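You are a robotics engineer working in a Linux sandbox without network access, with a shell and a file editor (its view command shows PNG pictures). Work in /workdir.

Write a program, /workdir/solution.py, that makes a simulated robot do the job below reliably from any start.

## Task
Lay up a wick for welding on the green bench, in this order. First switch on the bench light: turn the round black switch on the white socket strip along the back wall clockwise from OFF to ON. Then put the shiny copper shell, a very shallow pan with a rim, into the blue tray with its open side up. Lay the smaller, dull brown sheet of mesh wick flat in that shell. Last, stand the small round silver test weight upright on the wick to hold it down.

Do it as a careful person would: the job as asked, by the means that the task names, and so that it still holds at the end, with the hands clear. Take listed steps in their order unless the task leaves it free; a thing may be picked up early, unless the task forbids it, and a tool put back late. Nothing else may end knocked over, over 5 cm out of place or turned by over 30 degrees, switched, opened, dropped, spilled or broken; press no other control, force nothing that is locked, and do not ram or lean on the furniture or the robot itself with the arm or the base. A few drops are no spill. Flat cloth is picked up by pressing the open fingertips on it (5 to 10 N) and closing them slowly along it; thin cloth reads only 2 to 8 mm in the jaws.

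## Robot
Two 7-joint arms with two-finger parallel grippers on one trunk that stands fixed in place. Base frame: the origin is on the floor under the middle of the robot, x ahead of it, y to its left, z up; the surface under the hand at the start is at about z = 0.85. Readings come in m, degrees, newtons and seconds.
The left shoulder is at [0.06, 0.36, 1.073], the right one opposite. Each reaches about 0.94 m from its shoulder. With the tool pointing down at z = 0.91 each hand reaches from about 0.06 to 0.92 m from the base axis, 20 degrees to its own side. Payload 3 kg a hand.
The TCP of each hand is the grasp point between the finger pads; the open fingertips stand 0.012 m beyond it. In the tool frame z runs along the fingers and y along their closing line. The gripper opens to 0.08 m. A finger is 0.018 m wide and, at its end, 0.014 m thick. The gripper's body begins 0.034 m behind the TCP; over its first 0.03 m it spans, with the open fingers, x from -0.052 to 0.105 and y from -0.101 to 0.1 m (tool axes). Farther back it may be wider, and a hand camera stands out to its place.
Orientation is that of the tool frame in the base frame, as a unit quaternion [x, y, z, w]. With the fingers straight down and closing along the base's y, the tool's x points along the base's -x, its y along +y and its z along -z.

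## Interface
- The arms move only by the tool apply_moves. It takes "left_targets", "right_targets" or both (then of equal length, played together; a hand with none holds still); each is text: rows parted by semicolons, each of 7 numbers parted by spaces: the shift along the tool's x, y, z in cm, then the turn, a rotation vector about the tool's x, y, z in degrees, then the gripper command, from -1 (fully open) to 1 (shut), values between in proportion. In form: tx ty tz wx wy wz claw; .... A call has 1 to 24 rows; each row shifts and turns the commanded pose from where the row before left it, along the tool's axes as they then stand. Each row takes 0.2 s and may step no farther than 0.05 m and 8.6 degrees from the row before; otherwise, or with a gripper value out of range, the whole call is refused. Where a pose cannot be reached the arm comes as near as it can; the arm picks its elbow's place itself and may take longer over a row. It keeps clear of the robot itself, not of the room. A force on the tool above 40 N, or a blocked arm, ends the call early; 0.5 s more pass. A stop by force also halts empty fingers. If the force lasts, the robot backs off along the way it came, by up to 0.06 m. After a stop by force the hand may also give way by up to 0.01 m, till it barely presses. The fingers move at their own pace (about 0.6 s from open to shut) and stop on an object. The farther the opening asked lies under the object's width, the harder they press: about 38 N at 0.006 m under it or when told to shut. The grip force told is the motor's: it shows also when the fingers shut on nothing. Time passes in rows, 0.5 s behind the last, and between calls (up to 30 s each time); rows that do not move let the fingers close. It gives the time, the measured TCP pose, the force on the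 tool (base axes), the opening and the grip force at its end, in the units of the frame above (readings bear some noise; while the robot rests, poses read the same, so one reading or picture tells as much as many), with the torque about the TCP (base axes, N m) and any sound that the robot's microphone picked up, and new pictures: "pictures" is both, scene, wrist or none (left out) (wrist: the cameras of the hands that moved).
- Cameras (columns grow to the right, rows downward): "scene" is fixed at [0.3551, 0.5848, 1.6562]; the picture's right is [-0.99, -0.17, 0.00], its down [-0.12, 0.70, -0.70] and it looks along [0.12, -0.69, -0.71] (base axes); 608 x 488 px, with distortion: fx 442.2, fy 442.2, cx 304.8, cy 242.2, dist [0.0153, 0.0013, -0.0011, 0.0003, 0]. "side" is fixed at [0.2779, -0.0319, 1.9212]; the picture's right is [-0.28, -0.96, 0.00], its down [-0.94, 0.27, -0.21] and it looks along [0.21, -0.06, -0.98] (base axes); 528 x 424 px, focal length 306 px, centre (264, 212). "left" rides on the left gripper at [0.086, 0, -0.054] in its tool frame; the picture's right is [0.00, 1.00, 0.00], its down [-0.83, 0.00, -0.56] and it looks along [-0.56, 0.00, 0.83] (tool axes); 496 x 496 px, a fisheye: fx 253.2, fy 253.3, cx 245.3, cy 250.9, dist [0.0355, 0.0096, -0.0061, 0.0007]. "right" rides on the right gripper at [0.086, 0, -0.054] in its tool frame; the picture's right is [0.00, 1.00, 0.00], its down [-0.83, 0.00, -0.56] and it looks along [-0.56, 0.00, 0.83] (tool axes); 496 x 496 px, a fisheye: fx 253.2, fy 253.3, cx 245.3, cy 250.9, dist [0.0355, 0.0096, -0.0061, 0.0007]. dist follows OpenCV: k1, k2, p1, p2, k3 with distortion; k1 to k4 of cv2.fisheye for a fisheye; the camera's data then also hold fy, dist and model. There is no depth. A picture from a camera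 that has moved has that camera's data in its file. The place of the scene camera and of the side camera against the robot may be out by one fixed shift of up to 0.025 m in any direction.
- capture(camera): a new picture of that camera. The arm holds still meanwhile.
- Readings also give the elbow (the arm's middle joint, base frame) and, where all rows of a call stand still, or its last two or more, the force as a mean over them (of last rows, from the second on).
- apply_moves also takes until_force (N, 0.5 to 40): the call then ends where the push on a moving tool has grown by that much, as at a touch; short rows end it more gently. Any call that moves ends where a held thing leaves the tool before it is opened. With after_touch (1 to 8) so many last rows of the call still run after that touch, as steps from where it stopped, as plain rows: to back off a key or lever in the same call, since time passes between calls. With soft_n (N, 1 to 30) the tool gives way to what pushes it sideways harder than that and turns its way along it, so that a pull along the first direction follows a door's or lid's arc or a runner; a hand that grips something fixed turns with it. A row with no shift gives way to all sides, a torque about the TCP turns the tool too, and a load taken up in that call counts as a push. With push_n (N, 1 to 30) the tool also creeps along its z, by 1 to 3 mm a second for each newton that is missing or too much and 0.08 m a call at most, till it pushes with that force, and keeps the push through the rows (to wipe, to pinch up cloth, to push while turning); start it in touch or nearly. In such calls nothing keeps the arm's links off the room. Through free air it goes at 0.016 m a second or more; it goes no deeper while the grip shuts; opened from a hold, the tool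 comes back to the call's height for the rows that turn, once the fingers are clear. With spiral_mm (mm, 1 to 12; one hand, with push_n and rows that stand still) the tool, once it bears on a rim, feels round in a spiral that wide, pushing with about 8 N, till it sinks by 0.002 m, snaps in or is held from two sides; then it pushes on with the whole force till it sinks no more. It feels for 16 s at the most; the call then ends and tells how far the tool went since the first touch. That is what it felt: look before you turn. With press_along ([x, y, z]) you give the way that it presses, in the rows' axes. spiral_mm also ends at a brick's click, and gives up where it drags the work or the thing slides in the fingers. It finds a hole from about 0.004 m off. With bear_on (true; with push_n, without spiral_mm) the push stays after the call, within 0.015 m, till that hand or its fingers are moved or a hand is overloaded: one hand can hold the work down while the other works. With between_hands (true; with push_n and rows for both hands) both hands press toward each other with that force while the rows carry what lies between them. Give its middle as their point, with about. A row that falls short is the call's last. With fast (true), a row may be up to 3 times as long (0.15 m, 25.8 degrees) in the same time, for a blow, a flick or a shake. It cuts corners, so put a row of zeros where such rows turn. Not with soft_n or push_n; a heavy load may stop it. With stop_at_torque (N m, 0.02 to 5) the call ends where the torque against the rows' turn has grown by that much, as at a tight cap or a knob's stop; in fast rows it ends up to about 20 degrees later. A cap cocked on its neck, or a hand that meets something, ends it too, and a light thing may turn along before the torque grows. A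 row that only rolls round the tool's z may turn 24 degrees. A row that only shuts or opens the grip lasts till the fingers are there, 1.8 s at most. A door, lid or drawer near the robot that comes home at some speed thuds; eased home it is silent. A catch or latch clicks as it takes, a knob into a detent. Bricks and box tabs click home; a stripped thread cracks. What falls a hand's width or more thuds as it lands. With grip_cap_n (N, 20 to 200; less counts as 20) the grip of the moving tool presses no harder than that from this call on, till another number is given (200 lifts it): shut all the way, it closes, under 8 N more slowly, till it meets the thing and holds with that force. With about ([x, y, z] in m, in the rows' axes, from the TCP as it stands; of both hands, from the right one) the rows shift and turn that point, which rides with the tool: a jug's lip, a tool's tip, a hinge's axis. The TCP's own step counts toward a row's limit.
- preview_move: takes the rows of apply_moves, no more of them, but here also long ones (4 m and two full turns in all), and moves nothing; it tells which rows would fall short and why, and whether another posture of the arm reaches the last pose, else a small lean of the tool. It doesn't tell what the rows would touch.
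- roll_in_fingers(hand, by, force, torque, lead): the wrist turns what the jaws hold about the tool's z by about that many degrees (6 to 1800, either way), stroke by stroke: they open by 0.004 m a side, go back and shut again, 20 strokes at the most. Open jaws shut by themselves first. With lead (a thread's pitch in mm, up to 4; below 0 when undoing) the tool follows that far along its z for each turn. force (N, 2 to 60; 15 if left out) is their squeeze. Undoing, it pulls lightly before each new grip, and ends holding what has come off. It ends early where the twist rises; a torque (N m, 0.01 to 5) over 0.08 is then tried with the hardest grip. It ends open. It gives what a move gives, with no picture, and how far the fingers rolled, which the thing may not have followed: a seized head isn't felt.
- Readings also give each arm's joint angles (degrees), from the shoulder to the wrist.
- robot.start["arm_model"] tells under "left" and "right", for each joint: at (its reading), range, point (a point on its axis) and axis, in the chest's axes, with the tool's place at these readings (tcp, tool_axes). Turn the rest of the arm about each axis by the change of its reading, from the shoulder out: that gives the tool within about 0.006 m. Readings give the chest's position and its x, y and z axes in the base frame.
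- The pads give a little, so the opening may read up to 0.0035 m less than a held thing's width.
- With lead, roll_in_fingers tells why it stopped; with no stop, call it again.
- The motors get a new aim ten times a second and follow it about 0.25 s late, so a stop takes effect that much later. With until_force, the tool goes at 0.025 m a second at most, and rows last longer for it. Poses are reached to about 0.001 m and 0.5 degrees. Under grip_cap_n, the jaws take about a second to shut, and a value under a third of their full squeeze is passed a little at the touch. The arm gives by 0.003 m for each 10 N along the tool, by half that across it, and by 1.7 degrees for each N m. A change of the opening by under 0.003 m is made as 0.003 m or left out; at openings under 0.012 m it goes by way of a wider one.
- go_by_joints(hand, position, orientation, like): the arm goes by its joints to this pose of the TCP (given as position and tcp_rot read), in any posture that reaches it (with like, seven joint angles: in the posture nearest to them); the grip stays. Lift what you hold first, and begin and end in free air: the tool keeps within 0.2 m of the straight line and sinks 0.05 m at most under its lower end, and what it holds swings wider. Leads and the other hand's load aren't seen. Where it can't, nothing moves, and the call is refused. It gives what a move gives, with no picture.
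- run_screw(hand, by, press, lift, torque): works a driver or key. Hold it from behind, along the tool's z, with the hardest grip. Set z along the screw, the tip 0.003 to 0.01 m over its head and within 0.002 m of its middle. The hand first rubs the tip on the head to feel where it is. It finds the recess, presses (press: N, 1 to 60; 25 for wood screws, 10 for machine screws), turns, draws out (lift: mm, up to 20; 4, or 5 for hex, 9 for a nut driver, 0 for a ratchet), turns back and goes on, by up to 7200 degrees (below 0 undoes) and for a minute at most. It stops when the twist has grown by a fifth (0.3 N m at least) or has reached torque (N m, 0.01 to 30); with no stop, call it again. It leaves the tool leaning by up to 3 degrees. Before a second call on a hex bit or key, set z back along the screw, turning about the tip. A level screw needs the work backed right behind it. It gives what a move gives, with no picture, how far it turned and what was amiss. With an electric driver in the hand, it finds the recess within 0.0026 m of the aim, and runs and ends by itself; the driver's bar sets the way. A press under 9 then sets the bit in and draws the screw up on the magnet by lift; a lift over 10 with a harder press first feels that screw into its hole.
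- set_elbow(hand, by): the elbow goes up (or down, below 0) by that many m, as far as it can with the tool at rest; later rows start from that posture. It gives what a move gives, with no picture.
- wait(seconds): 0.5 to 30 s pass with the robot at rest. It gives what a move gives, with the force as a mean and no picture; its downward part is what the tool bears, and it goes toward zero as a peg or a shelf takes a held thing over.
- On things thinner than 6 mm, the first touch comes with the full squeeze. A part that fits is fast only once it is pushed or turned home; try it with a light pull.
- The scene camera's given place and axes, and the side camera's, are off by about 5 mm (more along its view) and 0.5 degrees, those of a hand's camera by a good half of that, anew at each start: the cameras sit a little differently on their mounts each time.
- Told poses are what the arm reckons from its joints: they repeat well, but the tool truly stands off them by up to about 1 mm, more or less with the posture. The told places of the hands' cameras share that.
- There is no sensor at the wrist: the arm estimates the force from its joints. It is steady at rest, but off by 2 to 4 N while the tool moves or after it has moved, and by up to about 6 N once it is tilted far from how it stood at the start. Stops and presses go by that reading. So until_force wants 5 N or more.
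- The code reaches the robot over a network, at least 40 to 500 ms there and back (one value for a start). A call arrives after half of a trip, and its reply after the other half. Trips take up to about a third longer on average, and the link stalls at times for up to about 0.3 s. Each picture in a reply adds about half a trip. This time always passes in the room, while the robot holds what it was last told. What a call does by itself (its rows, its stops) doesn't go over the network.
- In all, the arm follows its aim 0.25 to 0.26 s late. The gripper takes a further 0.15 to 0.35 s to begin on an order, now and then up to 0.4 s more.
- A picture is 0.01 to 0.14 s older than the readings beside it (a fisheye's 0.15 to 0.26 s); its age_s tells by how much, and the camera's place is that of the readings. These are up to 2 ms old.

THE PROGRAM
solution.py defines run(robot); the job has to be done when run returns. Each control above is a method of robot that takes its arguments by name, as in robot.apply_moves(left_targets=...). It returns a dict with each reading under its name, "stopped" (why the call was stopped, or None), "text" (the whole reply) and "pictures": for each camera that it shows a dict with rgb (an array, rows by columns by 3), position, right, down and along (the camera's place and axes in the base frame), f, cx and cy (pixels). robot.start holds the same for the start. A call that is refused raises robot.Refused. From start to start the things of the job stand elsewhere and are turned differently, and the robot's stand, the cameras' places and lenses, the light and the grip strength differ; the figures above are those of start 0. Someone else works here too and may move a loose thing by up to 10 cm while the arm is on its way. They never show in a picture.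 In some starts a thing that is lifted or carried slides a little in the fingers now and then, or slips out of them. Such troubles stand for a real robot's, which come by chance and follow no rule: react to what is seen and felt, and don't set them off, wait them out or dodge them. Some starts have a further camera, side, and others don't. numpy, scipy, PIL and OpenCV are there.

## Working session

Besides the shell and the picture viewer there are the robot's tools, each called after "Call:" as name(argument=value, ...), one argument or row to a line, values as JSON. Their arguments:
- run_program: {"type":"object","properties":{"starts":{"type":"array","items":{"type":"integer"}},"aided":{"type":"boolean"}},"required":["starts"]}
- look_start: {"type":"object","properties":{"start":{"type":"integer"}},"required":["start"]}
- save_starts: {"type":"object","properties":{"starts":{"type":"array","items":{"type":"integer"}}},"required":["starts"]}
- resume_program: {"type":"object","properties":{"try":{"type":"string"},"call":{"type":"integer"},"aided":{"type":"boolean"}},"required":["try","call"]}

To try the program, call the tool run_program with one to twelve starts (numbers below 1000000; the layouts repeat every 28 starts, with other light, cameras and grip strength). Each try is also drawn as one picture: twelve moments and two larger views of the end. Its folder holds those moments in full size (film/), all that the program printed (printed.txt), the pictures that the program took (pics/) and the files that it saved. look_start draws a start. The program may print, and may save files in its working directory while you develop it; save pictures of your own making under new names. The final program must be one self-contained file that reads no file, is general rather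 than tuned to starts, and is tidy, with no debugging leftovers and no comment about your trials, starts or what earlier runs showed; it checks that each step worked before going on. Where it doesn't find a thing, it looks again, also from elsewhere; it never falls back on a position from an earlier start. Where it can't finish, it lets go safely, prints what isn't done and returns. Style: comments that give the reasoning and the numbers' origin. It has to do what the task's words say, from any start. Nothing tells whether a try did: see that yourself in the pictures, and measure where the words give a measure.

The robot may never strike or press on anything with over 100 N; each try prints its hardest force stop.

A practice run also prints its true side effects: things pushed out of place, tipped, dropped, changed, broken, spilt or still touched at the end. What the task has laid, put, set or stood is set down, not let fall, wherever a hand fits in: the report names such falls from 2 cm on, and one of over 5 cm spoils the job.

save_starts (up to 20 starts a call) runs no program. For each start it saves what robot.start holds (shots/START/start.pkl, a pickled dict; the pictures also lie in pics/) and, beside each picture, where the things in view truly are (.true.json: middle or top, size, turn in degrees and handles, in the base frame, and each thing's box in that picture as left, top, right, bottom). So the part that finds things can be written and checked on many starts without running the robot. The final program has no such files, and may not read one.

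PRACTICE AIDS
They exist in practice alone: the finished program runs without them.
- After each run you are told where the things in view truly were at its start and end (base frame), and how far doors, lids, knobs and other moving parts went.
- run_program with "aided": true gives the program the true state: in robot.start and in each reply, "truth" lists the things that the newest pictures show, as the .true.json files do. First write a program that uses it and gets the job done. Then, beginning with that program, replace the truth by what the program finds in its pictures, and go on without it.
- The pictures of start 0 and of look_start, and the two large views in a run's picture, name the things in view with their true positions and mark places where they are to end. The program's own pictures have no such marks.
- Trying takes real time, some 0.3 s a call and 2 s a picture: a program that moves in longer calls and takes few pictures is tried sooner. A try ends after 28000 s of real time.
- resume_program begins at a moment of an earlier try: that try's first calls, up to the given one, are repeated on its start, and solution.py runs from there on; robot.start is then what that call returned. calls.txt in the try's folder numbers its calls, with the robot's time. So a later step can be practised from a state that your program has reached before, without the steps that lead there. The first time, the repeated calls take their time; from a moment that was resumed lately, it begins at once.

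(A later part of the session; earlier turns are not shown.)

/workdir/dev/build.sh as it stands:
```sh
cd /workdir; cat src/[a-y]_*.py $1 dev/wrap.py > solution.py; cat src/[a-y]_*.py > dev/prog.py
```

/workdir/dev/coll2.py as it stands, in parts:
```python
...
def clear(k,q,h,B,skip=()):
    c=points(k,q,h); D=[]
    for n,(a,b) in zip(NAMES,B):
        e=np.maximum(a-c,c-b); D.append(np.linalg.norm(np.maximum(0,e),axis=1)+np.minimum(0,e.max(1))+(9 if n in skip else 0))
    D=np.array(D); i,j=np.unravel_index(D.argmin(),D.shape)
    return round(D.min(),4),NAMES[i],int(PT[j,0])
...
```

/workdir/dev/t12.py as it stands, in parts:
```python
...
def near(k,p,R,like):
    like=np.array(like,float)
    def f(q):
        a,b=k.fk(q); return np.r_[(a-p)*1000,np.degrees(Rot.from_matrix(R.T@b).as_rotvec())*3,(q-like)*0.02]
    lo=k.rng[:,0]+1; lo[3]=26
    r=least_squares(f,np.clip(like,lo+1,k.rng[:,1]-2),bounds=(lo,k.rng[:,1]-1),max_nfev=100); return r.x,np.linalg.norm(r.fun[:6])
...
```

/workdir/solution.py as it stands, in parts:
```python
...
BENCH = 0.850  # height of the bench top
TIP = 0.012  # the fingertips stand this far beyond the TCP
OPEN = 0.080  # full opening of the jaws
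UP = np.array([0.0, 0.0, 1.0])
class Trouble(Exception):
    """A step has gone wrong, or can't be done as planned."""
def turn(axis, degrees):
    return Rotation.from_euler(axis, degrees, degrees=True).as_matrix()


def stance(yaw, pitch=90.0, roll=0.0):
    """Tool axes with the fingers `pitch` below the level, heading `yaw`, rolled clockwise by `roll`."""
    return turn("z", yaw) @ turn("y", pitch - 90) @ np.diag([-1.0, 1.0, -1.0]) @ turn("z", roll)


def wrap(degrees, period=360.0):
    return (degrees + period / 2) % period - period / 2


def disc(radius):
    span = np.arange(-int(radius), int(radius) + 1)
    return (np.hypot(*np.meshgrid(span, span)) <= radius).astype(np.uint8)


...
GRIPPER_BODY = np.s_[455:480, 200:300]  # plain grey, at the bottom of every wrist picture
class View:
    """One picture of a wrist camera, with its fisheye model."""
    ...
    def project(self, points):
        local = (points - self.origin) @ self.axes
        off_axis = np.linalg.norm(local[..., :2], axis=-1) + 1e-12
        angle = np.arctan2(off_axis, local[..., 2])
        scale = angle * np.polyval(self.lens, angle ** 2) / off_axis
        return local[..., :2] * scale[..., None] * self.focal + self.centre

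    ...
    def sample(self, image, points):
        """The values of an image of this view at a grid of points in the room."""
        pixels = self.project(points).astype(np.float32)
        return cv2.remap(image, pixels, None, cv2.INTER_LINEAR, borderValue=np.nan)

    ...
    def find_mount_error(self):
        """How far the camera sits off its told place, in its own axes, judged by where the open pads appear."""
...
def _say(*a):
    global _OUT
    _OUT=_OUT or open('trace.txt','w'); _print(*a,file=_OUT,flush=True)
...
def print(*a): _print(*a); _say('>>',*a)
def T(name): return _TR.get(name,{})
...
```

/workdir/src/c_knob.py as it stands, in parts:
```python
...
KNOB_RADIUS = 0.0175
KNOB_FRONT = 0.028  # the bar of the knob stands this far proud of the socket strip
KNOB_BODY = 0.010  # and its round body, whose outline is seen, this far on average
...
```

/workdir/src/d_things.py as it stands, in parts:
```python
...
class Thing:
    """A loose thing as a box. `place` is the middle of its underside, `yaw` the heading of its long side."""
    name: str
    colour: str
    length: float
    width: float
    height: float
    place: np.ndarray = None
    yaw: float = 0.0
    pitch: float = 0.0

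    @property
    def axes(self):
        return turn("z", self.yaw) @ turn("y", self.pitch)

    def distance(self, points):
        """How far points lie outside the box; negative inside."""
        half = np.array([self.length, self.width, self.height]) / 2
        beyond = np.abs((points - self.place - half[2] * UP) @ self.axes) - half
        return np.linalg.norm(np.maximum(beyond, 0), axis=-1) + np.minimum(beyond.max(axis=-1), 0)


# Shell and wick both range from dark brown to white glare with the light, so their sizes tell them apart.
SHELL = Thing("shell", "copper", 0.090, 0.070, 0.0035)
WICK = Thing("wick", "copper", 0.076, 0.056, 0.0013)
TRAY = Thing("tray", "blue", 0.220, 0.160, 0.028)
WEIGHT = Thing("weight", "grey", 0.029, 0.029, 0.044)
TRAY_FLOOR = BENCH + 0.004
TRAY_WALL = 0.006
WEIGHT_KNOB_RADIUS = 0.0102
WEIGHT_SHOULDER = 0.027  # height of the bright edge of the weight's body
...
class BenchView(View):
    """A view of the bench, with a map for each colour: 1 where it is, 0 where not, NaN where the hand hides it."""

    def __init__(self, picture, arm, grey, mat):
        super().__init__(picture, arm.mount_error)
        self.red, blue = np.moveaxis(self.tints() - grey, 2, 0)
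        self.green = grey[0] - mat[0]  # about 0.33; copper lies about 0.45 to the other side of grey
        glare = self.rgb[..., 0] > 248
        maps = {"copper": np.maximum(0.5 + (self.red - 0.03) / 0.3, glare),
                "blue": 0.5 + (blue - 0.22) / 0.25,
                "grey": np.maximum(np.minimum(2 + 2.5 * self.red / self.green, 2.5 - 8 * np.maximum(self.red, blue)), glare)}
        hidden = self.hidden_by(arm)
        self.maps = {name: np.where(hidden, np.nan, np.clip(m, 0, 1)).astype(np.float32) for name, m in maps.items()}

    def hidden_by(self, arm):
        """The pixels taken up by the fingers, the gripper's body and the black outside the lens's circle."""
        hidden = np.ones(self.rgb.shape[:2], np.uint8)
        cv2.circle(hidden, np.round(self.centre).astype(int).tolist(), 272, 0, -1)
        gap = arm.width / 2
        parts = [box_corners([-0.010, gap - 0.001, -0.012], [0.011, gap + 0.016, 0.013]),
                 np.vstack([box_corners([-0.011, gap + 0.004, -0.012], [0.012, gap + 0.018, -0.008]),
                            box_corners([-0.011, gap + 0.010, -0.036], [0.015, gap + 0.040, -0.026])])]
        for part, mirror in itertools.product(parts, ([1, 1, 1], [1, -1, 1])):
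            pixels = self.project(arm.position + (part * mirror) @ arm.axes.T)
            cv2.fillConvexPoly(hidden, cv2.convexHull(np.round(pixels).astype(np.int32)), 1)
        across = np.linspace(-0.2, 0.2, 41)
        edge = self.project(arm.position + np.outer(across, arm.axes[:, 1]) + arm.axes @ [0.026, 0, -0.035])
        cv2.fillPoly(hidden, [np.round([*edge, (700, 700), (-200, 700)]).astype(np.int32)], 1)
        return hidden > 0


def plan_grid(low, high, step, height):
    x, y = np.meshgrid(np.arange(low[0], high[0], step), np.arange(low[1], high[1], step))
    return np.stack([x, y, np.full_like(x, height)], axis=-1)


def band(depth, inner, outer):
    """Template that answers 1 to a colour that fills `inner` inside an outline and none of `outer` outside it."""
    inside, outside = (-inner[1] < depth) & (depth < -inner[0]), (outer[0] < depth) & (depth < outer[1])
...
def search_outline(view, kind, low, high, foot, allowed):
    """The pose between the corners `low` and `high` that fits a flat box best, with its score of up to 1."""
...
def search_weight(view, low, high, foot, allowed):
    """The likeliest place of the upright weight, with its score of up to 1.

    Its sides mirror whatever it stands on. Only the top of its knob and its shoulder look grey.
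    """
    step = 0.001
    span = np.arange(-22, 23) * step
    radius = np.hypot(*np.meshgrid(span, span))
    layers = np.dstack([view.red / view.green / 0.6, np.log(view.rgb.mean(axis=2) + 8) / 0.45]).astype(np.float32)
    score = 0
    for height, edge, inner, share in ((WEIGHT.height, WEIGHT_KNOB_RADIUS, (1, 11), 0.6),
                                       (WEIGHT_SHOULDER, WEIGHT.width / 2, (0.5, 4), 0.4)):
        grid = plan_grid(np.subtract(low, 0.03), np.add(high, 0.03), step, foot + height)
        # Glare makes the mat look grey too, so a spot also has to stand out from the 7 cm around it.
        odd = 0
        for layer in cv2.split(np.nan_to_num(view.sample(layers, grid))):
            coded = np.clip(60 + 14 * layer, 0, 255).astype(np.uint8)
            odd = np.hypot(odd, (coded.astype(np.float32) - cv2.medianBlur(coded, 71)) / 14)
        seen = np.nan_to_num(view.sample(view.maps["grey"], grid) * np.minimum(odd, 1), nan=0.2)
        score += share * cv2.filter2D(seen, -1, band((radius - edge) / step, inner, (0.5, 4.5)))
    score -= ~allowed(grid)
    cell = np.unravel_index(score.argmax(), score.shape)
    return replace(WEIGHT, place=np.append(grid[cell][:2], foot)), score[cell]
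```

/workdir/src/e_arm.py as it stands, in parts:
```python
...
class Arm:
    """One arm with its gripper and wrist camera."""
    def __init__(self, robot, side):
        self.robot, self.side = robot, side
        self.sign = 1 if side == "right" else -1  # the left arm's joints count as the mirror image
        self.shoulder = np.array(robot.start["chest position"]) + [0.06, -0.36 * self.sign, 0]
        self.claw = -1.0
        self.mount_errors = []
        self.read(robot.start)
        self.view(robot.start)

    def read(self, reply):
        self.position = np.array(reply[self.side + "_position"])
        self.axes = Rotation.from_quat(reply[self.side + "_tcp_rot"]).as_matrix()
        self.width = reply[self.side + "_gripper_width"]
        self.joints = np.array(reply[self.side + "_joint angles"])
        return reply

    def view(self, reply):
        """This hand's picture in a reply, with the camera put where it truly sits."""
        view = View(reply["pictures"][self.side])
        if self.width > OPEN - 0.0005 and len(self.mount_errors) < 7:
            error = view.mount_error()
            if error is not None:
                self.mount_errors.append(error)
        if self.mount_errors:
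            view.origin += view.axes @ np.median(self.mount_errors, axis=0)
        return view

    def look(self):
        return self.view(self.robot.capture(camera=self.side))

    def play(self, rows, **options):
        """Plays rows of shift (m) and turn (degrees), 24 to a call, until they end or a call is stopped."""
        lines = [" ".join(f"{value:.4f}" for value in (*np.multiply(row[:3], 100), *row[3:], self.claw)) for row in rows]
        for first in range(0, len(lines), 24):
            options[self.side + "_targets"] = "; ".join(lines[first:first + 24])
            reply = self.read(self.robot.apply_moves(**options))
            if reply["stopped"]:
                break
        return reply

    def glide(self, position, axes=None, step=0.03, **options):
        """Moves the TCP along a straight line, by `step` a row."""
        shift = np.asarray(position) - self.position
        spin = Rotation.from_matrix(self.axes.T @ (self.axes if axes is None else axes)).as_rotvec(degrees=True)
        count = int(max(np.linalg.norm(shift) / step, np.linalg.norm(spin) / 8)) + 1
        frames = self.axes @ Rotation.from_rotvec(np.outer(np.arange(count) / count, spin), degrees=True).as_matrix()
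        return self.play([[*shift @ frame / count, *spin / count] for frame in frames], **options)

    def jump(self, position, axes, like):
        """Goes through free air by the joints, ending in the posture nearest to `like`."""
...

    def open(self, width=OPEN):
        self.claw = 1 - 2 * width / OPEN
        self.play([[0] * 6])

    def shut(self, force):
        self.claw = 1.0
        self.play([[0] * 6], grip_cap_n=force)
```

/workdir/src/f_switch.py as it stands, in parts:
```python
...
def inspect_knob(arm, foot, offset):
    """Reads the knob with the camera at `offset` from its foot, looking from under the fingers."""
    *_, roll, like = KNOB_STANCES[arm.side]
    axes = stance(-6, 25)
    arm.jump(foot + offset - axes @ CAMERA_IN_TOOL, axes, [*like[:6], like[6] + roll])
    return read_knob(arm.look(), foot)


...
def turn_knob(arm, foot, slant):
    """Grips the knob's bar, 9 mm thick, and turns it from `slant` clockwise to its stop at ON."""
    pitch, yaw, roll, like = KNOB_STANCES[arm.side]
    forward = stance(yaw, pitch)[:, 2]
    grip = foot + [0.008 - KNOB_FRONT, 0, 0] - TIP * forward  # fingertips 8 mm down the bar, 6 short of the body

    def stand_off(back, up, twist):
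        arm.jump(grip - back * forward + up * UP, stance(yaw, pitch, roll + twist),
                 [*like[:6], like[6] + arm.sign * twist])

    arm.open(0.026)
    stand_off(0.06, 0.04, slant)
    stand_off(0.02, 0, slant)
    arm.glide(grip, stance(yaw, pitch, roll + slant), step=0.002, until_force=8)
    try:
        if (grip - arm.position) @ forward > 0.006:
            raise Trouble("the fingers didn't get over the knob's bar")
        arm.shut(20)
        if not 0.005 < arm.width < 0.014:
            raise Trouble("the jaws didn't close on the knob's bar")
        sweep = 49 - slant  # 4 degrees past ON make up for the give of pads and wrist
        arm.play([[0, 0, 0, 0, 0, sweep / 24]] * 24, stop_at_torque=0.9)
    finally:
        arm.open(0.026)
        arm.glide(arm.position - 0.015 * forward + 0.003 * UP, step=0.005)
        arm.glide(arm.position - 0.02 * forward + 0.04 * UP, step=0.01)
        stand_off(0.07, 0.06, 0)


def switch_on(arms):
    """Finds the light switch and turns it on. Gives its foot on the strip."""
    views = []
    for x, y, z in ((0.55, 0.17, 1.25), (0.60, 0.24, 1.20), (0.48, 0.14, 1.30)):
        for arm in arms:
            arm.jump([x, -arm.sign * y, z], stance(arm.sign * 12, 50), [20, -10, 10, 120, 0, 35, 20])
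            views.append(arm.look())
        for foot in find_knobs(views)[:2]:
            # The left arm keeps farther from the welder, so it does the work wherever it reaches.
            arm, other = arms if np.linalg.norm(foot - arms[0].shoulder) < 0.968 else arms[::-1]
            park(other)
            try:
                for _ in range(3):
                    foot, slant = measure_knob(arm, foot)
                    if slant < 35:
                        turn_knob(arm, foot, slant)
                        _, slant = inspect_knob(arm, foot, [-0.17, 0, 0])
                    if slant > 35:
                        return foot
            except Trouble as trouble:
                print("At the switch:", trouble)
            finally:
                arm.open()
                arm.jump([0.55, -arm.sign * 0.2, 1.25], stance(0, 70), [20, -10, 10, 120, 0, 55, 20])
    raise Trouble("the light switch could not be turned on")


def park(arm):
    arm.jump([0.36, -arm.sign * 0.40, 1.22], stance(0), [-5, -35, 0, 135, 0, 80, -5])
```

View /workdir/dev/m.png

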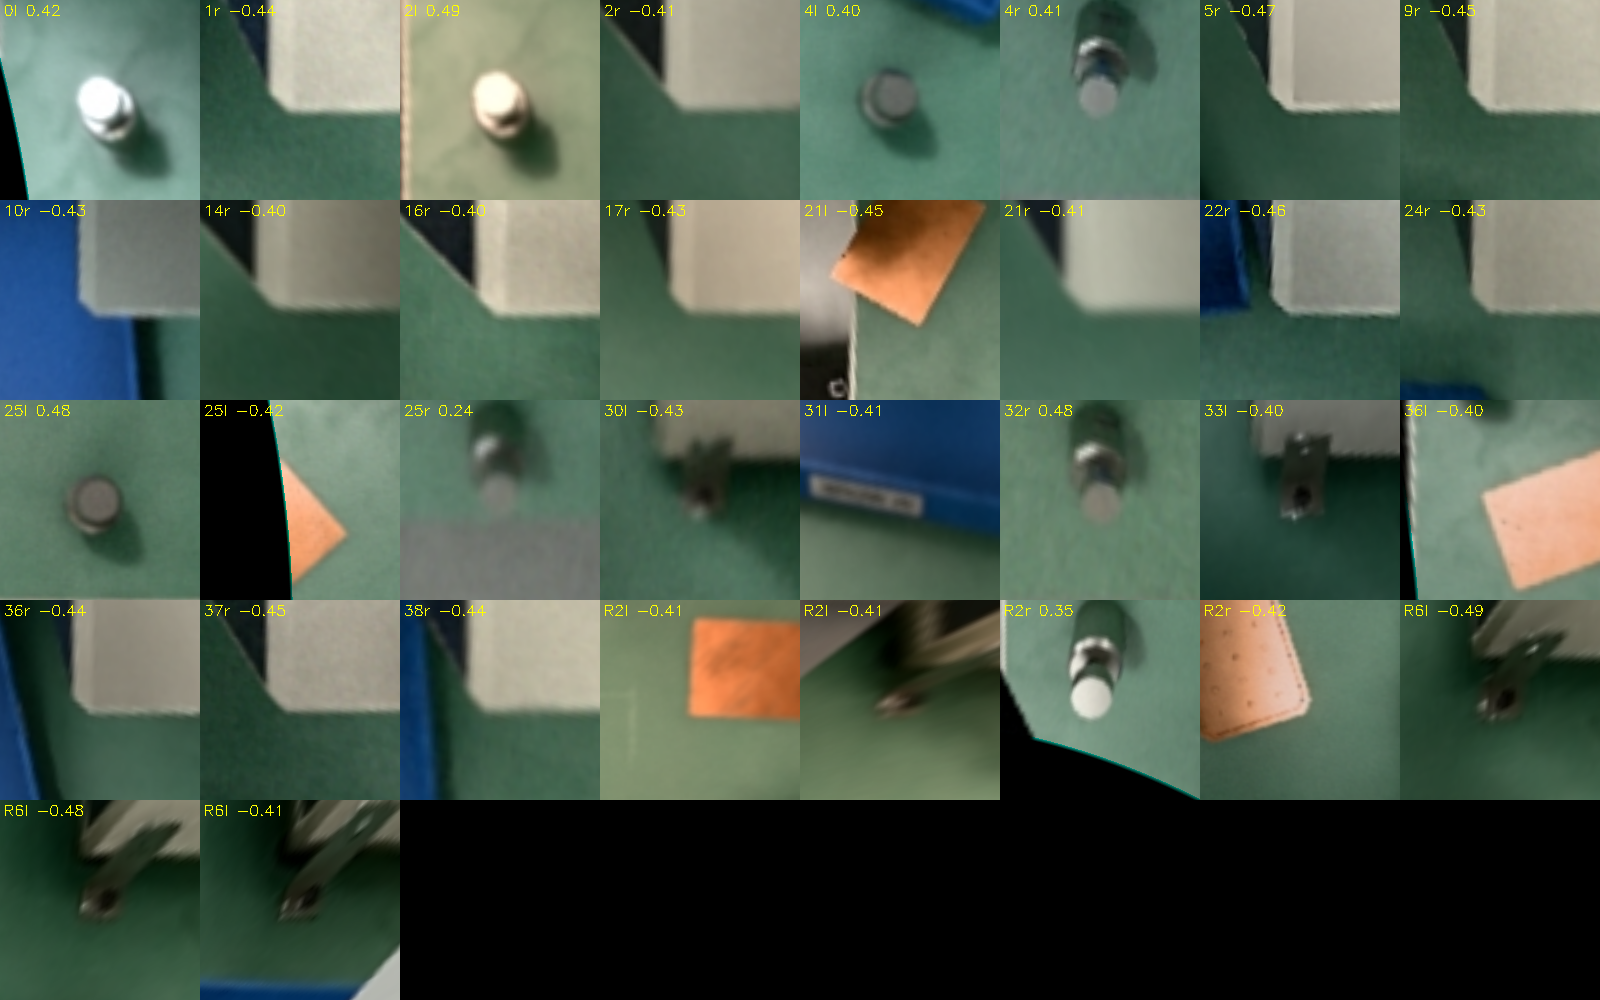

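```bash
cd /workdir && python3 - <<'E'
s=open('src/d_things.py').read()
a=s.index('    place: np.ndarray = None'); b=s.index('# Shell and wick both')
s=s[:a]+'''    corner: float = 0.0  # radius of its upright edges
    place: np.ndarray = None
    yaw: float = 0.0
    pitch: float = 0.0

    @property
    def axes(self):
        return turn("z", self.yaw) @ turn("y", self.pitch)

    def outside(self, points):
        """How far points lie outside its footprint; negative inside."""
        beyond = np.abs((points - self.place) @ self.axes[:, :2]) - [self.length / 2, self.width / 2] + self.corner
        return np.linalg.norm(np.maximum(beyond, 0), axis=-1) + np.minimum(beyond.max(axis=-1), 0) - self.corner

    def distance(self, points):
        """How far points lie beside or above it; negative inside."""
        beside, above = self.outside(points), points[..., 2] - self.place[2] - self.height
        return np.hypot(np.maximum(beside, 0), np.maximum(above, 0)) + np.minimum(np.maximum(beside, above), 0)

    def outline(self):
        """Points round its underside."""
        along = np.linspace(-1, 1, 9)
        ring = [(a, b, 0) for end in (-1, 1) for t in along for a, b in ((end, t), (t, end))]
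        return self.place + (np.array(ring) * [self.length / 2, self.width / 2, 0]) @ self.axes.T


'''+s[b:]
s=s.replace('0.029, 0.029, 0.044)','0.029, 0.029, 0.044, 0.0145)')
s=s.replace('''        glare = self.rgb[..., 0] > 248
        maps = {"copper": np.maximum(0.5 + (self.red - 0.03) / 0.3, glare),''','''        white = self.rgb[..., :2].min(axis=2) > 240  # glare on either metal
        maps = {"copper": np.maximum(0.5 + (self.red - 0.03) / 0.3, white),''').replace("np.maximum(self.red, blue)), glare)}","np.maximum(self.red, blue)), white)}")
s=s.replace('''    for height, edge, inner, share in ((WEIGHT.height, WEIGHT_KNOB_RADIUS, (1, 11), 0.6),
                                       (WEIGHT_SHOULDER, WEIGHT.width / 2, (0.5, 4), 0.4)):''','''    for height, edge, inner, outer, share in ((WEIGHT.height, WEIGHT_KNOB_RADIUS, (0.5, 11), (5.5, 10), 0.6),
                                              (WEIGHT_SHOULDER, WEIGHT.width / 2, (0.5, 4), (0.5, 4.5), 0.4)):''').replace("inner, (0.5, 4.5)))","inner, outer))")
s=s.replace('''        cv2.fillPoly(hidden, [np.round([*edge''','''        cv2.fillPoly(hidden, [np.round([*edge''')
s=s.replace('''    def __init__(self, picture, arm, grey, mat):
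        super().__init__(picture, arm.mount_error)
''','''    def __init__(self, picture, arm):
        super().__init__(picture, arm.mount_error)
        if arm.tints is None:  # the camera's first view of the bench, from high up, gives its colour cast
            tints, middle = self.tints(), plan_grid((0.3, -0.3), (0.55, 0.2), 0.005, BENCH)
            arm.tints = np.median(tints[GRIPPER_BODY], axis=(0, 1)), np.nanmedian(self.sample(tints, middle), axis=(0, 1))
        grey, mat = arm.tints
''')
s=s.replace('''        return hidden > 0

''','''        return hidden > 0

    def hide(self, thing):
        """Counts what a held thing covers as hidden."""
        corners = self.project(np.vstack([thing.outline(), thing.outline() + thing.height * UP]))
        cover = cv2.fillConvexPoly(np.zeros(self.rgb.shape[:2], np.uint8), cv2.convexHull(corners.astype(np.int32)), 1)
        for values in self.maps.values():
            values[cv2.dilate(cover, disc(5)) > 0] = np.nan

''')
open('src/d_things.py','w').write(s)

s=open('src/e_arm.py').read()
s=s.replace('''        self.mount_errors = []
        self.read(robot.start)
        self.view(robot.start)
''','''        self.mount_error, self.mount_samples = np.zeros(3), []
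        self.tints = None
        self.read(robot.start)
        self.calibrate(robot.start["pictures"][side])
''')
a=s.index('    def view(self, reply)'); b=s.index('    def play(')
s=s[:a]+'''    def calibrate(self, picture):
        """The camera sits up to 6 mm off its told place. The first few pictures with open jaws tell how."""
        if self.width > OPEN - 0.0005 and len(self.mount_samples) < 7:
            error = View(picture).find_mount_error()
            if error is not None:
                self.mount_samples.append(error)
                self.mount_error = np.median(self.mount_samples, axis=0)

    def picture(self):
        """A picture after a still row: pictures are 0.2 s old, and the arm must have been at rest by then."""
        picture = self.play([[0] * 6], pictures="wrist")["pictures"][self.side]
        self.calibrate(picture)
        return picture

    def view(self):
        picture = self.picture()
        return View(picture, self.mount_error)

    def bench_view(self):
        return BenchView(self.picture(), self)

    def bearing(self, place):
        return np.degrees(np.arctan2(place[1] - self.shoulder[1], place[0] - self.shoulder[0]))

    def reach(self, place):
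        return np.linalg.norm((place - self.shoulder)[..., :2], axis=-1)

    def unwind(self, yaw, place):
        """Of the equal headings of the downward hand, the one in the middle turn of the last joint's range."""
        middle = self.bearing(place) + 45 * self.sign
        return middle + wrap(yaw - middle)

    def strain(self, place, yaw):
        """How awkward a downward pose is, from 0 to about 1; infinite where the arm can't take it."""
        twist = self.sign * (self.unwind(yaw, place) - self.bearing(place))
        if not (0.17 < self.reach(place) < 0.79 and -103 < twist < 193):  # the last joint spans -119 to 209
            return np.inf
        return abs(twist) / 300 + (abs(self.reach(place) - 0.47) / 0.4) ** 2

    @property
    def yaw(self):
        return self.unwind(np.degrees(np.arctan2(-self.axes[0, 1], self.axes[1, 1])), self.position)

'''+s[b:]
s=s.replace('''    def open(self''','''    def hover(self, place, yaw, height=1.12):
        """Comes over a place, fingers down and elbow up, high above the welder's box."""
        bearing = self.sign * self.bearing(place)
        like = [bearing, -20, 0, 130, 0, 70, bearing - self.sign * self.unwind(yaw, place)]
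        self.jump([place[0], place[1], height], stance(yaw), like)

    def park(self):
        self.hover(self.shoulder + [0.3, -0.04 * self.sign, 0], 0, 1.22)

    def go(self, position, yaw, step=0.03, **options):
        """Glides to a downward pose and makes sure that it got there."""
        for _ in range(2):
            reply = self.glide(position, stance(yaw), step, **options)
            if not reply["stopped"] and np.linalg.norm(self.position - position) < 0.003:
                return
        raise Trouble(f"the {self.side} hand didn't get where it was sent: {reply['stopped']}")

    def touch_down(self, height):
        """Lowers the TCP gently till something bears it, at about `height`. Gives how much higher that was."""
        target, axes = np.append(self.position[:2], height - 0.004), stance(self.yaw)
        for _ in range(2):  # a stop that comes early may be the force estimate's noise
            if not self.glide(target, axes, step=0.0007, until_force=5)["stopped"] or self.position[2] < height + 0.0015:
                break
        return self.position[2] - height

    def open(self''')
s=s.replace("        self.joints = np.array(reply[self.side + \"_joint angles\"])\n","")
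open('src/e_arm.py','w').write(s)

s=open('src/f_switch.py').read()
s=s[:s.index('\n\ndef park(arm)')]+'\n\n'
s=s.replace('park(other)','other.park()').replace('arm.look()','arm.view()')
open('src/f_switch.py','w').write(s)
s=open('src/c_knob.py').read()
s=s.replace('KNOB_FRONT = 0.028','KNOB_FRONT = 0.026')
open('src/c_knob.py','w').write(s)
E
cat > src/g_bench.py <<'E'
# ---------------------------------------------------------------------------------------------- the bench

# The spot welder is bolted to the bench, so it stands in a fixed place from the light switch:
# name, x from, x to, y from, y to (all from the switch's foot), height above the bench.
WELDER = [("box", -0.381, -0.138, -0.311, -0.089, 0.157), ("power knob", -0.410, -0.380, -0.220, -0.180, 0.080),
          ("feet", -0.381, -0.138, -0.335, -0.062, 0.005), ("base plate", -0.390, -0.140, -0.520, -0.340, 0.050),
          ("head", -0.340, -0.140, -0.500, -0.380, 0.280), ("lever", -0.290, -0.230, -0.510, -0.460, 0.450)]
MAT_LOW, MAT_HIGH = np.array([-0.718, -0.60]), np.array([-0.22, 0.32])  # front and left edge, and as far as is searched
ROOMY = 0.012  # more room than this is worth no detour
CARRY = BENCH + TRAY.height + 0.012  # a carried thing's underside passes this high, just over the tray's rim


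def hand_points(width):
    """Points on the underside of the gripper, in tool axes, with the jaws at `width`."""
    profile = np.array([(0, TIP), (0.014, TIP), (0.016, -0.008), (0.040, -0.032)])  # outwards and up along a finger
    profile = np.vstack([np.linspace(a, b, 6) for a, b in zip(profile, profile[1:])])
    fingers = [(x, side * (width / 2 + out), z) for x in (-0.010, 0.010) for side in (-1, 1) for out, z in profile]
    body = [(x, y, -0.034) for x in np.linspace(-0.03, 0.03, 5) for y in np.linspace(-0.101, 0.101, 15)]
    camera = [(x, y, -0.034) for x in (-0.052, 0.045, 0.06, 0.075, 0.09, 0.105) for y in (-0.02, 0, 0.02)]
    return np.array(fingers + body + camera)


class Bench:
    """What stands where on the bench, as last seen."""

    def __init__(self, switch):
        self.low, self.high = switch[:2] + MAT_LOW, switch[:2] + MAT_HIGH
        self.welder = [Thing(name, "", x1 - x0, y1 - y0, height,
                             place=np.array([switch[0] + (x0 + x1) / 2, switch[1] + (y0 + y1) / 2, BENCH]))
                       for name, x0, x1, y0, y1, height in WELDER]
        self.things = {}

    def on_mat(self, points):
        inside = np.all((self.low < points[..., :2]) & (points[..., :2] < self.high), axis=-1)
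        return inside & np.all([part.outside(points) > 0.012 for part in self.welder], axis=0)

    def in_tray(self, points):
        return self.things["tray"].outside(points) < -TRAY_WALL / 2

    def obstacles(self, *apart):
        """Everything but the named things, with the tray as its four walls."""
        found = self.welder + [thing for name, thing in self.things.items() if name not in (*apart, "tray")]
        tray = self.things["tray"]
        for side in (-1, 1):
            found += [replace(tray, length=TRAY_WALL, place=tray.place + tray.axes[:, 0] * side * (tray.length - TRAY_WALL) / 2),
                      replace(tray, width=TRAY_WALL, place=tray.place + tray.axes[:, 1] * side * (tray.width - TRAY_WALL) / 2)]
        return found

    def room(self, poses, points, *apart):
        """The least room that tool points have in any of these downward poses (x, y, z, yaw)."""
        poses = np.atleast_2d(poses)
        cloud = poses[:, None, :3] + points @ (turn("z", poses[:, 3]) @ stance(0)).transpose(0, 2, 1)
        # The welder is known to a few millimetres only, and its knob must not be brushed.
        return min(thing.distance(cloud).min() - 0.005 * (thing in self.welder) for thing in self.obstacles(*apart))

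    def find(self, view, kind, near=None, foot=None):
        """Searches a view for a thing, within 12 cm of `near` or all over the mat. Gives it, or None, and its score."""
        low, high = (self.low, self.high) if near is None else (near[:2] - 0.12, near[:2] + 0.12)
        if kind is WEIGHT:
            thing, score = search_weight(view, low, high, foot or BENCH, self.on_mat)
            return (thing if score > 0.5 else None), score
        thing, score = search_outline(view, kind, low, high, foot or BENCH, self.on_mat)
        if foot is None and kind is not TRAY and "tray" in self.things and self.in_tray(thing.place):
            return self.find(view, kind, thing.place, TRAY_FLOOR)
        thing, sides = fit_outline(view, thing, 0.018 if kind is TRAY else 0.006)
        # A wick's outline fits two sides of the shell, so a true find needs a third.
        return (thing if score > 0.68 and np.sort(sides)[1] > 0.3 else None), score

    def update(self, view, kind):
        """Looks for a known thing about where it was. Tells whether it was seen."""
        thing, _ = self.find(view, kind, self.things[kind.name].place)
        if thing:
            self.things[kind.name] = thing
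        return thing is not None

    def survey(self, arms, kinds):
        """Finds these things anew from high up, looking from more places for as long as one is missing."""
        missing = list(kinds)
        for x, y, height, yaw in ((0.38, 0.20, 1.12, 0), (0.33, 0.33, 1.10, 25), (0.47, 0.17, 1.10, -15), (0.40, 0.27, 1.22, 50)):
            views = []
            for arm in arms:
                arm.hover([x, -arm.sign * y], arm.sign * yaw, height)
                views.append(arm.bench_view())
            for kind in list(missing):
                found = [(score, thing) for thing, score in (self.find(view, kind) for view in views) if thing]
                if found:
                    self.things[kind.name] = max(found, key=lambda item: item[0])[1]
                    missing.remove(kind)
            if not missing:
                return
        raise Trouble("not found: " + ", ".join(kind.name for kind in missing))

    def route(self, start, end, points, *apart):
        """Level poses from `start` to `end` that keep clear; the hand turns at a place on the way."""
        stops = [start[:3], end[:3], *plan_grid(self.low + 0.06, self.high, 0.06, start[2]).reshape(-1, 3)]
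        stops.sort(key=lambda stop: np.linalg.norm(stop - start[:3]) + np.linalg.norm(stop - end[:3]))
        best, best_room = None, 0.002
        for stop in stops[:40]:
            corners = np.array([start, [*stop, start[3]], [*stop, (start[3] + end[3]) / 2], [*stop, end[3]], end])
            poses = np.vstack([np.linspace(a, b, 2 + int(np.abs((b - a) / [0.015, 0.015, 0.015, 9]).max()))
                               for a, b in zip(corners, corners[1:])])
            room = min(self.room(poses, points, *apart), 0.01)
            if room > best_room + 0.001:
                best, best_room = corners[1:], room
            if best_room > 0.009:
                break
        if best is None:
            raise Trouble("no clear way across the bench")
        return best


E
cat > src/h_job.py <<'E'
# ---------------------------------------------------------------------------------------------- the job

JAWS = {"shell": OPEN, "wick": 0.070, "weight": 0.056}  # the opening that each thing is approached with
SQUEEZE = {"shell": 20, "wick": 20, "weight": 40}  # N; the thin parts get the lightest grip there is
GRIP_HEIGHT = {"shell": TIP, "wick": TIP, "weight": 0.020}  # the TCP above the thing's underside
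KINDS = {kind.name: kind for kind in (TRAY, SHELL, WICK, WEIGHT)}


class Job:
    def __init__(self, arms, bench):
        self.arms, self.bench = arms, bench
        self.failed = []  # arm and heading of grips that went wrong, so that another is tried next

    # -- taking

    def grips(self, thing, arms):
        """The ways to grip a thing, best first, each as (room, arm, pose)."""
        if thing.name == "weight":
            yaws, shifts = range(0, 360, 15), [0]
        else:  # across the short side; off the middle if something is in the way
            yaws, shifts = (thing.yaw, thing.yaw + 180), (0, -0.01, 0.01, -0.02, 0.02)
        points, tray, ways = hand_points(JAWS[thing.name]), self.bench.things["tray"], []
        for yaw, shift in itertools.product(yaws, shifts):
            place = thing.place + shift * thing.axes[:, 0] + GRIP_HEIGHT[thing.name] * UP
            room = min(self.bench.room([*place, yaw], points, thing.name), ROOMY)
            for arm in arms:
                strain = arm.strain(place, yaw) + 20 * max(arm.reach(tray.place) - 0.72, 0)
                strain += sum(arm is other and abs(wrap(yaw - tried)) < 30 for other, tried in self.failed)
                if strain < np.inf:
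                    ways.append((0.002 * strain + 0.1 * abs(shift) - room, room, arm, np.append(place, yaw)))
        if not ways:
            raise Trouble(f"the {thing.name} is out of reach")
        return [way[1:] for way in sorted(ways, key=lambda way: way[0])]

    def come_over(self, arm, pose, width):
        """Brings the hand 10 cm over a pose, and the other one out of the way."""
        if arm.position[2] > 1.05 or np.linalg.norm(arm.position[:2] - pose[:2]) > 0.02 or abs(wrap(arm.yaw - pose[3])) > 20:
            self.rise()
            self.arms[arm is self.arms[0]].park()
            arm.hover(pose, pose[3])
        arm.claw = 1 - 2 * width / OPEN
        arm.go(pose[:3] + 0.10 * UP, pose[3])

    def rise(self):
        for arm in self.arms:
            if arm.position[2] < 1.09:
                arm.glide([*arm.position[:2], 1.10])

    def take(self, kind):
        """Grips a thing, following it if it is moved meanwhile. Gives the arm that holds it."""
        bench, name = self.bench, kind.name
        for _ in range(6):
            room, arm, pose = self.grips(bench.things[name], self.arms)[0]
            if room < 0.003 and kind is not WEIGHT:
                self.drag_clear(kind)
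                continue
            self.come_over(arm, pose, JAWS[name])
            view = arm.bench_view()
            for other in (TRAY, WEIGHT):
                if other is not kind:
                    bench.update(view, other)
            if not bench.update(view, kind):
                raise Trouble(f"the {name} isn't where it was seen")
            if self.close_in(arm, kind):
                return arm
        raise Trouble(f"the {name} couldn't be got between the fingers")

    def close_in(self, arm, kind):
        """Comes down on a thing in stages, looking at each, and shuts the jaws. False if it has been moved."""
        bench, name = self.bench, kind.name
        for height in (0.04, 0) if kind is WEIGHT else (0.04, 0.008, 0):
            ways = [way for way in self.grips(bench.things[name], [arm]) if abs(wrap(way[2][3] - arm.yaw)) < 20]
            if not ways or ways[0][0] < 0.002 or np.linalg.norm(ways[0][2][:2] - arm.position[:2]) > 0.015:
                return False
            pose = ways[0][2]
            arm.go([*pose[:2], arm.position[2]], pose[3])
            if height or kind is WEIGHT:
                arm.go(pose[:3] + height * UP, pose[3], step=0.01, **({"until_force": 8} if height < 0.04 else {}))
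            elif abs(arm.touch_down(pose[2])) > 0.0025:  # thin things are gripped with the tips on the ground
                raise Trouble(f"the fingertips didn't reach the ground beside the {name}")
            before = bench.things[name]
            if not bench.update(arm.bench_view(), kind) or np.linalg.norm(bench.things[name].place - before.place) > 0.005:
                arm.glide([*arm.position[:2], BENCH + 0.11])
                return False
        arm.shut(SQUEEZE[name])
        if not self.holds(arm, kind):
            self.failed.append((arm, arm.yaw))
            raise Trouble(f"the jaws closed to {arm.width * 1000:.0f} mm, not on the {name}")
        return True

    def holds(self, arm, kind):
        return arm.claw == 1 and -0.004 < arm.width - kind.width < 0.002  # the pads give by up to 3.5 mm

    def drag_clear(self, kind):
        """Slides a flat thing under the fingertips to where the gripper has room round it."""
        bench, thing, width = self.bench, self.bench.things[kind.name], 0.012
        others = bench.obstacles(kind.name)
        pulls = []
        for length, heading in itertools.product((0.03, 0.05, 0.07, 0.09), range(0, 360, 30)):
            pull = turn("z", heading)[:, 0] * length
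            way = [replace(thing, place=thing.place + pull * share) for share in (0.25, 0.5, 0.75, 1)]
            rim = np.vstack([step.outline() for step in way])
            if bench.on_mat(way[-1].outline()).all() and min(other.outside(rim).min() for other in others) > 0.002:
                if self.grips(way[-1], self.arms)[0][0] >= ROOMY:
                    pulls.append(pull)
            if len(pulls) >= 3:
                break
        points, ways = hand_points(width), []
        for pull, yaw, x, y in itertools.product(pulls, range(0, 360, 15), (-0.02, 0, 0.02), (-0.015, 0, 0.015)):
            start = np.append(thing.place + thing.axes @ [x, y, thing.height + TIP], yaw)
            if thing.outside(start[:3] + np.outer([-0.013, 0.013], stance(yaw)[:, 1])).max() < -0.009:  # both tips on it
                room = min(bench.room(np.linspace(start, start + [*pull, 0], 4), points, kind.name), ROOMY)
                ways += [(room - 0.05 * np.hypot(x, y) - 0.02 * np.linalg.norm(pull) - 0.002 * arm.strain(start, yaw),
                          room, arm, start, pull) for arm in self.arms]
        _, room, arm, start, pull = max(ways, key=lambda way: way[0], default=(0,) * 5)
        if room < 0.002:
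            raise Trouble(f"there is no room to get at the {kind.name}")
        self.come_over(arm, start, width)
        if not bench.update(arm.bench_view(), kind) or np.linalg.norm(bench.things[kind.name].place - thing.place) > 0.004:
            return
        arm.go(start[:3] + 0.006 * UP, start[3], step=0.01, until_force=8)
        arm.touch_down(start[2])
        arm.glide(arm.position + pull, step=0.006, push_n=7)
        arm.glide(arm.position + 0.10 * UP)
        bench.update(arm.bench_view(), kind)

    # -- carrying and setting down

    def in_hand(self, arm, view, load):
        """Measures how a held thing lies in the jaws. `load` is that thing as expected, in the level hand's axes."""
        if not self.holds(arm, load):
            raise Trouble(f"the {load.name} slipped out of the fingers")
        frame = turn("z", arm.yaw)
        thing = replace(load, place=arm.position + frame @ load.place, yaw=arm.yaw + load.yaw)
        if load.name != "weight":  # it stands on a wide wick, where a few millimetres don't matter
            thing, sides = fit_outline(view, thing, 0.008, in_air=True)
            if min(sides[:2].max(), *sides[2:]) < 0.25:
                raise Trouble(f"the {load.name} isn't lying in the jaws as it should")
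        view.hide(thing)
        return replace(thing, place=(thing.place - arm.position) @ frame, yaw=thing.yaw - arm.yaw)

    def goals(self, kind):
        """Places and headings for a thing, each with a price."""
        things = self.bench.things
        tray = things["tray"]
        if kind is SHELL:  # square to the tray, near its middle
            return [(tray.place + tray.axes @ [x, y, TRAY_FLOOR - BENCH], tray.yaw + yaw, 0.05 * np.hypot(x, y))
                    for x in (0, -0.02, 0.02, -0.04, 0.04) for y in (0, -0.012, 0.012) for yaw in range(0, 360, 90)]
        shell = things["shell"]
        height = shell.height + WICK.height * (kind is WEIGHT)
        return [(shell.place + height * UP, shell.yaw + yaw, 0) for yaw in range(0, 360, 180 if kind is WICK else 15)]

    def setting_pose(self, arm, load):
        """The pose in which the held thing stands where it belongs."""
        points, ways = hand_points(JAWS[load.name]), []
        for place, heading, price in self.goals(KINDS[load.name]):
            yaw = heading - load.yaw
            position = place - turn("z", yaw) @ load.place
            pose = np.append(position, arm.unwind(yaw, position))
            room = self.bench.room(pose, np.vstack([points, load.outline() @ stance(0)]), "shell", "wick", load.name)
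            # The hand comes to this place twice more, so it is worth some way to keep far from the welder.
            welder = min(min(part.outside(position) for part in self.bench.welder[:2]), 0.15)
            price += 0.002 * arm.strain(position, yaw) + 0.00003 * abs(pose[3] - arm.yaw) - 0.1 * welder
            if room > 0.002 and price < np.inf:
                ways.append((price - min(room, ROOMY), pose))
        if not ways:
            raise Trouble(f"there is no room to set the {load.name} down")
        return min(ways, key=lambda way: way[0])[1]

    def carry(self, arm, load, pose):
        """Carries the held thing level, round whatever is in the way, till it is over `pose`."""
        height = CARRY - load.place[2]
        arm.go([*arm.position[:2], height], arm.yaw, step=0.01)
        points = np.vstack([hand_points(arm.width), load.outline() @ stance(0)])
        start, end = np.array([*arm.position[:2], height, arm.yaw]), np.array([*pose[:2], height, pose[3]])
        for corner in self.bench.route(start, end, points, load.name):
            if np.linalg.norm(corner[:3] - arm.position) > 0.002 or abs(corner[3] - arm.yaw) > 1:
                arm.glide(corner[:3], stance(corner[3]), step=0.02)
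            if not self.holds(arm, load):
                raise Trouble(f"the {load.name} slipped out of the fingers")

    def track(self, view, kind):
        """Follows the tray or shell under the hand, which hides part of it. False if it is no longer there."""
        thing, sides = fit_outline(view, self.bench.things[kind.name], 0.012 if kind is TRAY else 0.008)
        seen = sides[:2].max() > 0.3 and sides[2:].min() > 0.1 if kind is SHELL else np.sort(sides)[2] > 0.25
        if seen:
            self.bench.things[kind.name] = thing
        return seen or self.bench.update(view, kind)

    def put(self, arm, kind):
        """Carries the gripped thing to its place, sets it down there and lets go."""
        bench, thing = self.bench, self.bench.things[kind.name]
        along = ((thing.place - arm.position) @ turn("z", arm.yaw))[0]  # the jaws have centred and squared it
        load = replace(kind, place=np.array([along * (kind is not WEIGHT), 0, -GRIP_HEIGHT[kind.name]]))
        arm.go([*arm.position[:2], CARRY - load.place[2]], arm.yaw, step=0.01)
        load = self.in_hand(arm, arm.bench_view(), load)
        base = TRAY if kind is SHELL else SHELL
        pose = self.setting_pose(arm, load)
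        self.carry(arm, load, pose)
        for height in (0.012, 0.005):
            view = arm.bench_view()
            load = self.in_hand(arm, view, load)
            if not self.track(view, base):
                raise Trouble(f"the {base.name} isn't where it was seen")
            pose = self.setting_pose(arm, load)
            if np.linalg.norm(pose[:2] - arm.position[:2]) > 0.006 or abs(pose[3] - arm.yaw) > 6:
                self.carry(arm, load, pose)
            arm.go(pose[:3] + height * UP, pose[3], step=0.005, until_force=8)
        early = arm.touch_down(pose[2])
        print("touch", kind.name, round(early * 1000, 1), load.place * 1000, load.yaw, load.pitch)
        if not self.holds(arm, kind):
            raise Trouble(f"the {kind.name} slipped out of the fingers")
        bench.things[kind.name] = replace(kind, yaw=arm.yaw + load.yaw, place=np.append(
            (arm.position + turn("z", arm.yaw) @ load.place)[:2], pose[2] + load.place[2]))
        arm.open(min(kind.width + 0.010, OPEN))
        arm.glide(arm.position + 0.02 * UP, step=0.005)
        arm.claw = -1.0
        arm.glide([*arm.position[:2], BENCH + 0.11])

    def let_go(self):
        """Sets down whatever is still held, straight under the hand, and lifts the hands clear."""
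        for arm in self.arms:
            if arm.claw == 1 and arm.width > 0.02:
                arm.touch_down(BENCH + TIP)
            if arm.claw == 1:
                arm.open(min(arm.width + 0.02, OPEN))
        self.rise()
        for arm in self.arms:
            arm.open()

    def move(self, kind):
        self.failed = []
        for attempt in range(5):
            try:
                if attempt:
                    self.bench.survey(self.arms, [TRAY, kind])
                arm = self.take(kind)
                self.put(arm, kind)
                view = arm.bench_view()
                self.bench.update(view, TRAY)
                print("after", self.bench.update(view, SHELL), self.bench.things["shell"].place, self.bench.things[kind.name].place)
                if kind is WEIGHT:
                    print(self.bench.find(view, WEIGHT, self.bench.things["shell"].place, 0.8588))
                return
            except Trouble as trouble:
                print(f"With the {kind.name}:", trouble)
                self.let_go()
        raise Trouble(f"the {kind.name} could not be placed")


def run(robot):
    arms = [Arm(robot, "left"), Arm(robot, "right")]
    try:
        bench = Bench(switch_on(arms))
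        bench.survey(arms, KINDS.values())
        job = Job(arms, bench)
        for kind in (SHELL, WICK, WEIGHT):
            job.move(kind)
        job.rise()
    except Trouble as trouble:
        print("Not done:", trouble)
E
cat > src/z_dbg.py <<'E'

_NM={'shell':'clean shell','wick':'mesh wick','tray':'wick tray','weight':'test weight'}
def _err(t):
    tt=T(_NM[t.name])
    return '' if not tt else f"err {((t.place[:2]-tt['centre'][:2])*1000).round(1)} z{(t.place[2]-tt['foot_top_z'][0])*1000:.1f} y{wrap(t.yaw-tt['yaw'],180):.1f} tilt{tt['tilt']}" if 'foot_top_z' in tt else '?'
_find=Bench.find
def _f(self,view,kind,near=None,foot=None):
    t,s=_find(self,view,kind,near,foot); _say(f'      find {kind.name} {s:.2f}',*((t.place,round(t.yaw,1),_err(t)) if t else ())); return t,s
Bench.find=_f
_fit=fit_outline
def fit_outline(view,thing,slack,in_air=False):
    t,s=_fit(view,thing,slack,in_air); _say(f'        fit {t.name} air{int(in_air)} {s} pitch {t.pitch:.1f}',_err(t)); return t,s
E
sh dev/build.sh src/z_dbg.py && python3 -c "import solution" && wc -l solution.py
```

```text
1014 solution.py
```

Call:
run_program(
  starts=[0,10],
  aided=true,
)

```text
start 0: the program ran to its end; ended at 459 s after 340 calls; force stops 0; side effects: none; picture: runs/010_start0/film.png
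truly, at the start (base frame, m): wick bench light switch middle [0.929, -0.02, 1.05], turned to 0.0 degrees (shut 0.0, open 90.0); clean shell middle [0.401, -0.214, 0.852], turned 152.0 degrees; wick tray top [0.47, 0.019, 0.854], turned -115.0 degrees; mesh wick middle [0.272, 0.112, 0.851], turned 158.0 degrees; test weight middle [0.303, 0.026, 0.872], turned -126.0 degrees; spot welder ram middle [0.635, -0.45, 1.049], slid to -0.0 (shut 0.0, open 0.04); spot welder lever middle [0.673, -0.501, 1.172], turned to -0.0 degrees (shut 0.0, open 75.0); spot welder power switch middle [0.548, -0.22, 0.91], turned to 0.0 degrees (shut 0.0, open 90.0); wick tray middle [0.47, 0.019, 0.864], turned -115.0 degrees
truly, at the end (base frame, m): wick bench light switch middle [0.929, -0.02, 1.05], turned to 90.0 degrees (shut 0.0, open 90.0); clean shell middle [0.401, -0.214, 0.852], turned 152.0 degrees; wick tray top [0.47, 0.019, 0.854], turned -115.0 degrees; mesh wick middle [0.272, 0.112, 0.851], turned 158.0 degrees; test weight middle [0.303, 0.026, 0.872], turned -126.0 degrees; spot welder power switch middle [0.548, -0.22, 0.91], turned to 0.0 degrees (shut 0.0, open 90.0); spot welder ram middle [0.635, -0.45, 1.049], slid to -0.0 (shut 0.0, open 0.04); wick tray middle [0.47, 0.019, 0.864], turned -115.0 degrees; spot welder lever middle [0.673, -0.501, 1.172], turned to -0.0 degrees (shut 0.0, open 75.0)
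truly, parts that move: wick bench light switch turns from 0 (shut) to 90 (open) degrees: 0 at the start, 0 to 90 on the way, 90 at the end; spot welder ram slides from 0 (shut) to 40 (open) mm: -0 at the start, -0 to -0 on the way, -0 at the end; spot welder lever turns from 0 (shut) to 75 (open) degrees: -0 at the start, -0 to -0 on the way, -0 at the end; spot welder power switch turns from 0 (shut) to 90 (open) degrees: 0 at the start, 0 to 0 on the way, 0 at the end
With the shell: the shell couldn't be got between the fingers
With the shell: the shell couldn't be got between the fingers
With the shell: the shell couldn't be got between the fingers
With the shell: the shell couldn't be got between the fingers
With the shell: the shell couldn't be got between the fingers
Not done: the shell could not be placed

start 10: the program crashed; ended at 64 s after 29 calls; force stops 0; side effects: none; picture: runs/010_start10/film.png
truly, at the start (base frame, m): wick bench light switch middle [0.929, 0.03, 1.05], turned to 0.0 degrees (shut 0.0, open 90.0); clean shell middle [0.5, -0.188, 0.852], turned -108.0 degrees; wick tray top [0.504, 0.062, 0.854], turned -95.0 degrees; mesh wick middle [0.349, -0.101, 0.851], turned -47.0 degrees; test weight middle [0.402, 0.266, 0.872], turned 114.0 degrees; spot welder lever middle [0.674, -0.451, 1.172], turned to -0.0 degrees (shut 0.0, open 75.0); spot welder ram middle [0.635, -0.4, 1.049], slid to -0.0 (shut 0.0, open 0.04); spot welder power switch middle [0.548, -0.17, 0.91], turned to 0.0 degrees (shut 0.0, open 90.0); wick tray middle [0.504, 0.062, 0.864], turned -95.0 degrees; powder can middle [0.764, -0.149, 1.574], turned -88.0 degrees; mesh roll middle [0.76, -0.041, 1.6], turned -87.0 degrees
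truly, at the end (base frame, m): wick bench light switch middle [0.929, 0.03, 1.05], turned to 90.0 degrees (shut 0.0, open 90.0); clean shell middle [0.5, -0.188, 0.852], turned -108.0 degrees; wick tray top [0.504, 0.062, 0.854], turned -95.0 degrees; mesh wick middle [0.349, -0.101, 0.851], turned -47.0 degrees; test weight middle [0.402, 0.266, 0.872], turned 114.0 degrees; spot welder power switch middle [0.548, -0.17, 0.91], turned to 0.0 degrees (shut 0.0, open 90.0); wick tray middle [0.504, 0.062, 0.864], turned -95.0 degrees; spot welder ram middle [0.635, -0.4, 1.049], slid to -0.0 (shut 0.0, open 0.04); spot welder lever middle [0.674, -0.451, 1.172], turned to -0.0 degrees (shut 0.0, open 75.0)
truly, parts that move: wick bench light switch turns from 0 (shut) to 90 (open) degrees: 0 at the start, 0 to 90 on the way, 90 at the end; spot welder lever turns from 0 (shut) to 75 (open) degrees: -0 at the start, -0 to -0 on the way, -0 at the end; spot welder ram slides from 0 (shut) to 40 (open) mm: -0 at the start, -0 to -0 on the way, -0 at the end; spot welder power switch turns from 0 (shut) to 90 (open) degrees: 0 at the start, 0 to 0 on the way, 0 at the end
Traceback (most recent call last):
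  File "solution.py", line 1013, in run
    try: _run(_Proxy(robot))
         ~~~~^^^^^^^^^^^^^^^
  File "solution.py", line 968, in run
    job.move(kind)
    ~~~~~~~~^^^^^^
  File "solution.py", line 947, in move
    arm = self.take(kind)
  File "solution.py", line 765, in take
    self.drag_clear(kind)
    ~~~~~~~~~~~~~~~^^^^^^
  File "solution.py", line 823, in drag_clear
    ways += [(room - 0.05 * np.hypot(x, y) - 0.02 * np.linalg.norm(pull) - 0.002 * arm.strain(start, yaw),
                                                                                   ~~~~~~~~~~^^^^^^^^^^^^
  File "solution.py", line 441, in strain
    if not (0.17 < self.reach(place) < 0.79 and -103 < twist < 193):  # the last joint spans -119 to 209
                   ~~~~~~~~~~^^^^^^^
  File "solution.py", line 431, in reach
    return np.linalg.norm((place - self.shoulder)[..., :2], axis=-1)
                           ~~~~~~^~~~~~~~~~~~~~~
ValueError: operands could not be broadcast together with shapes (4,) (3,)
```

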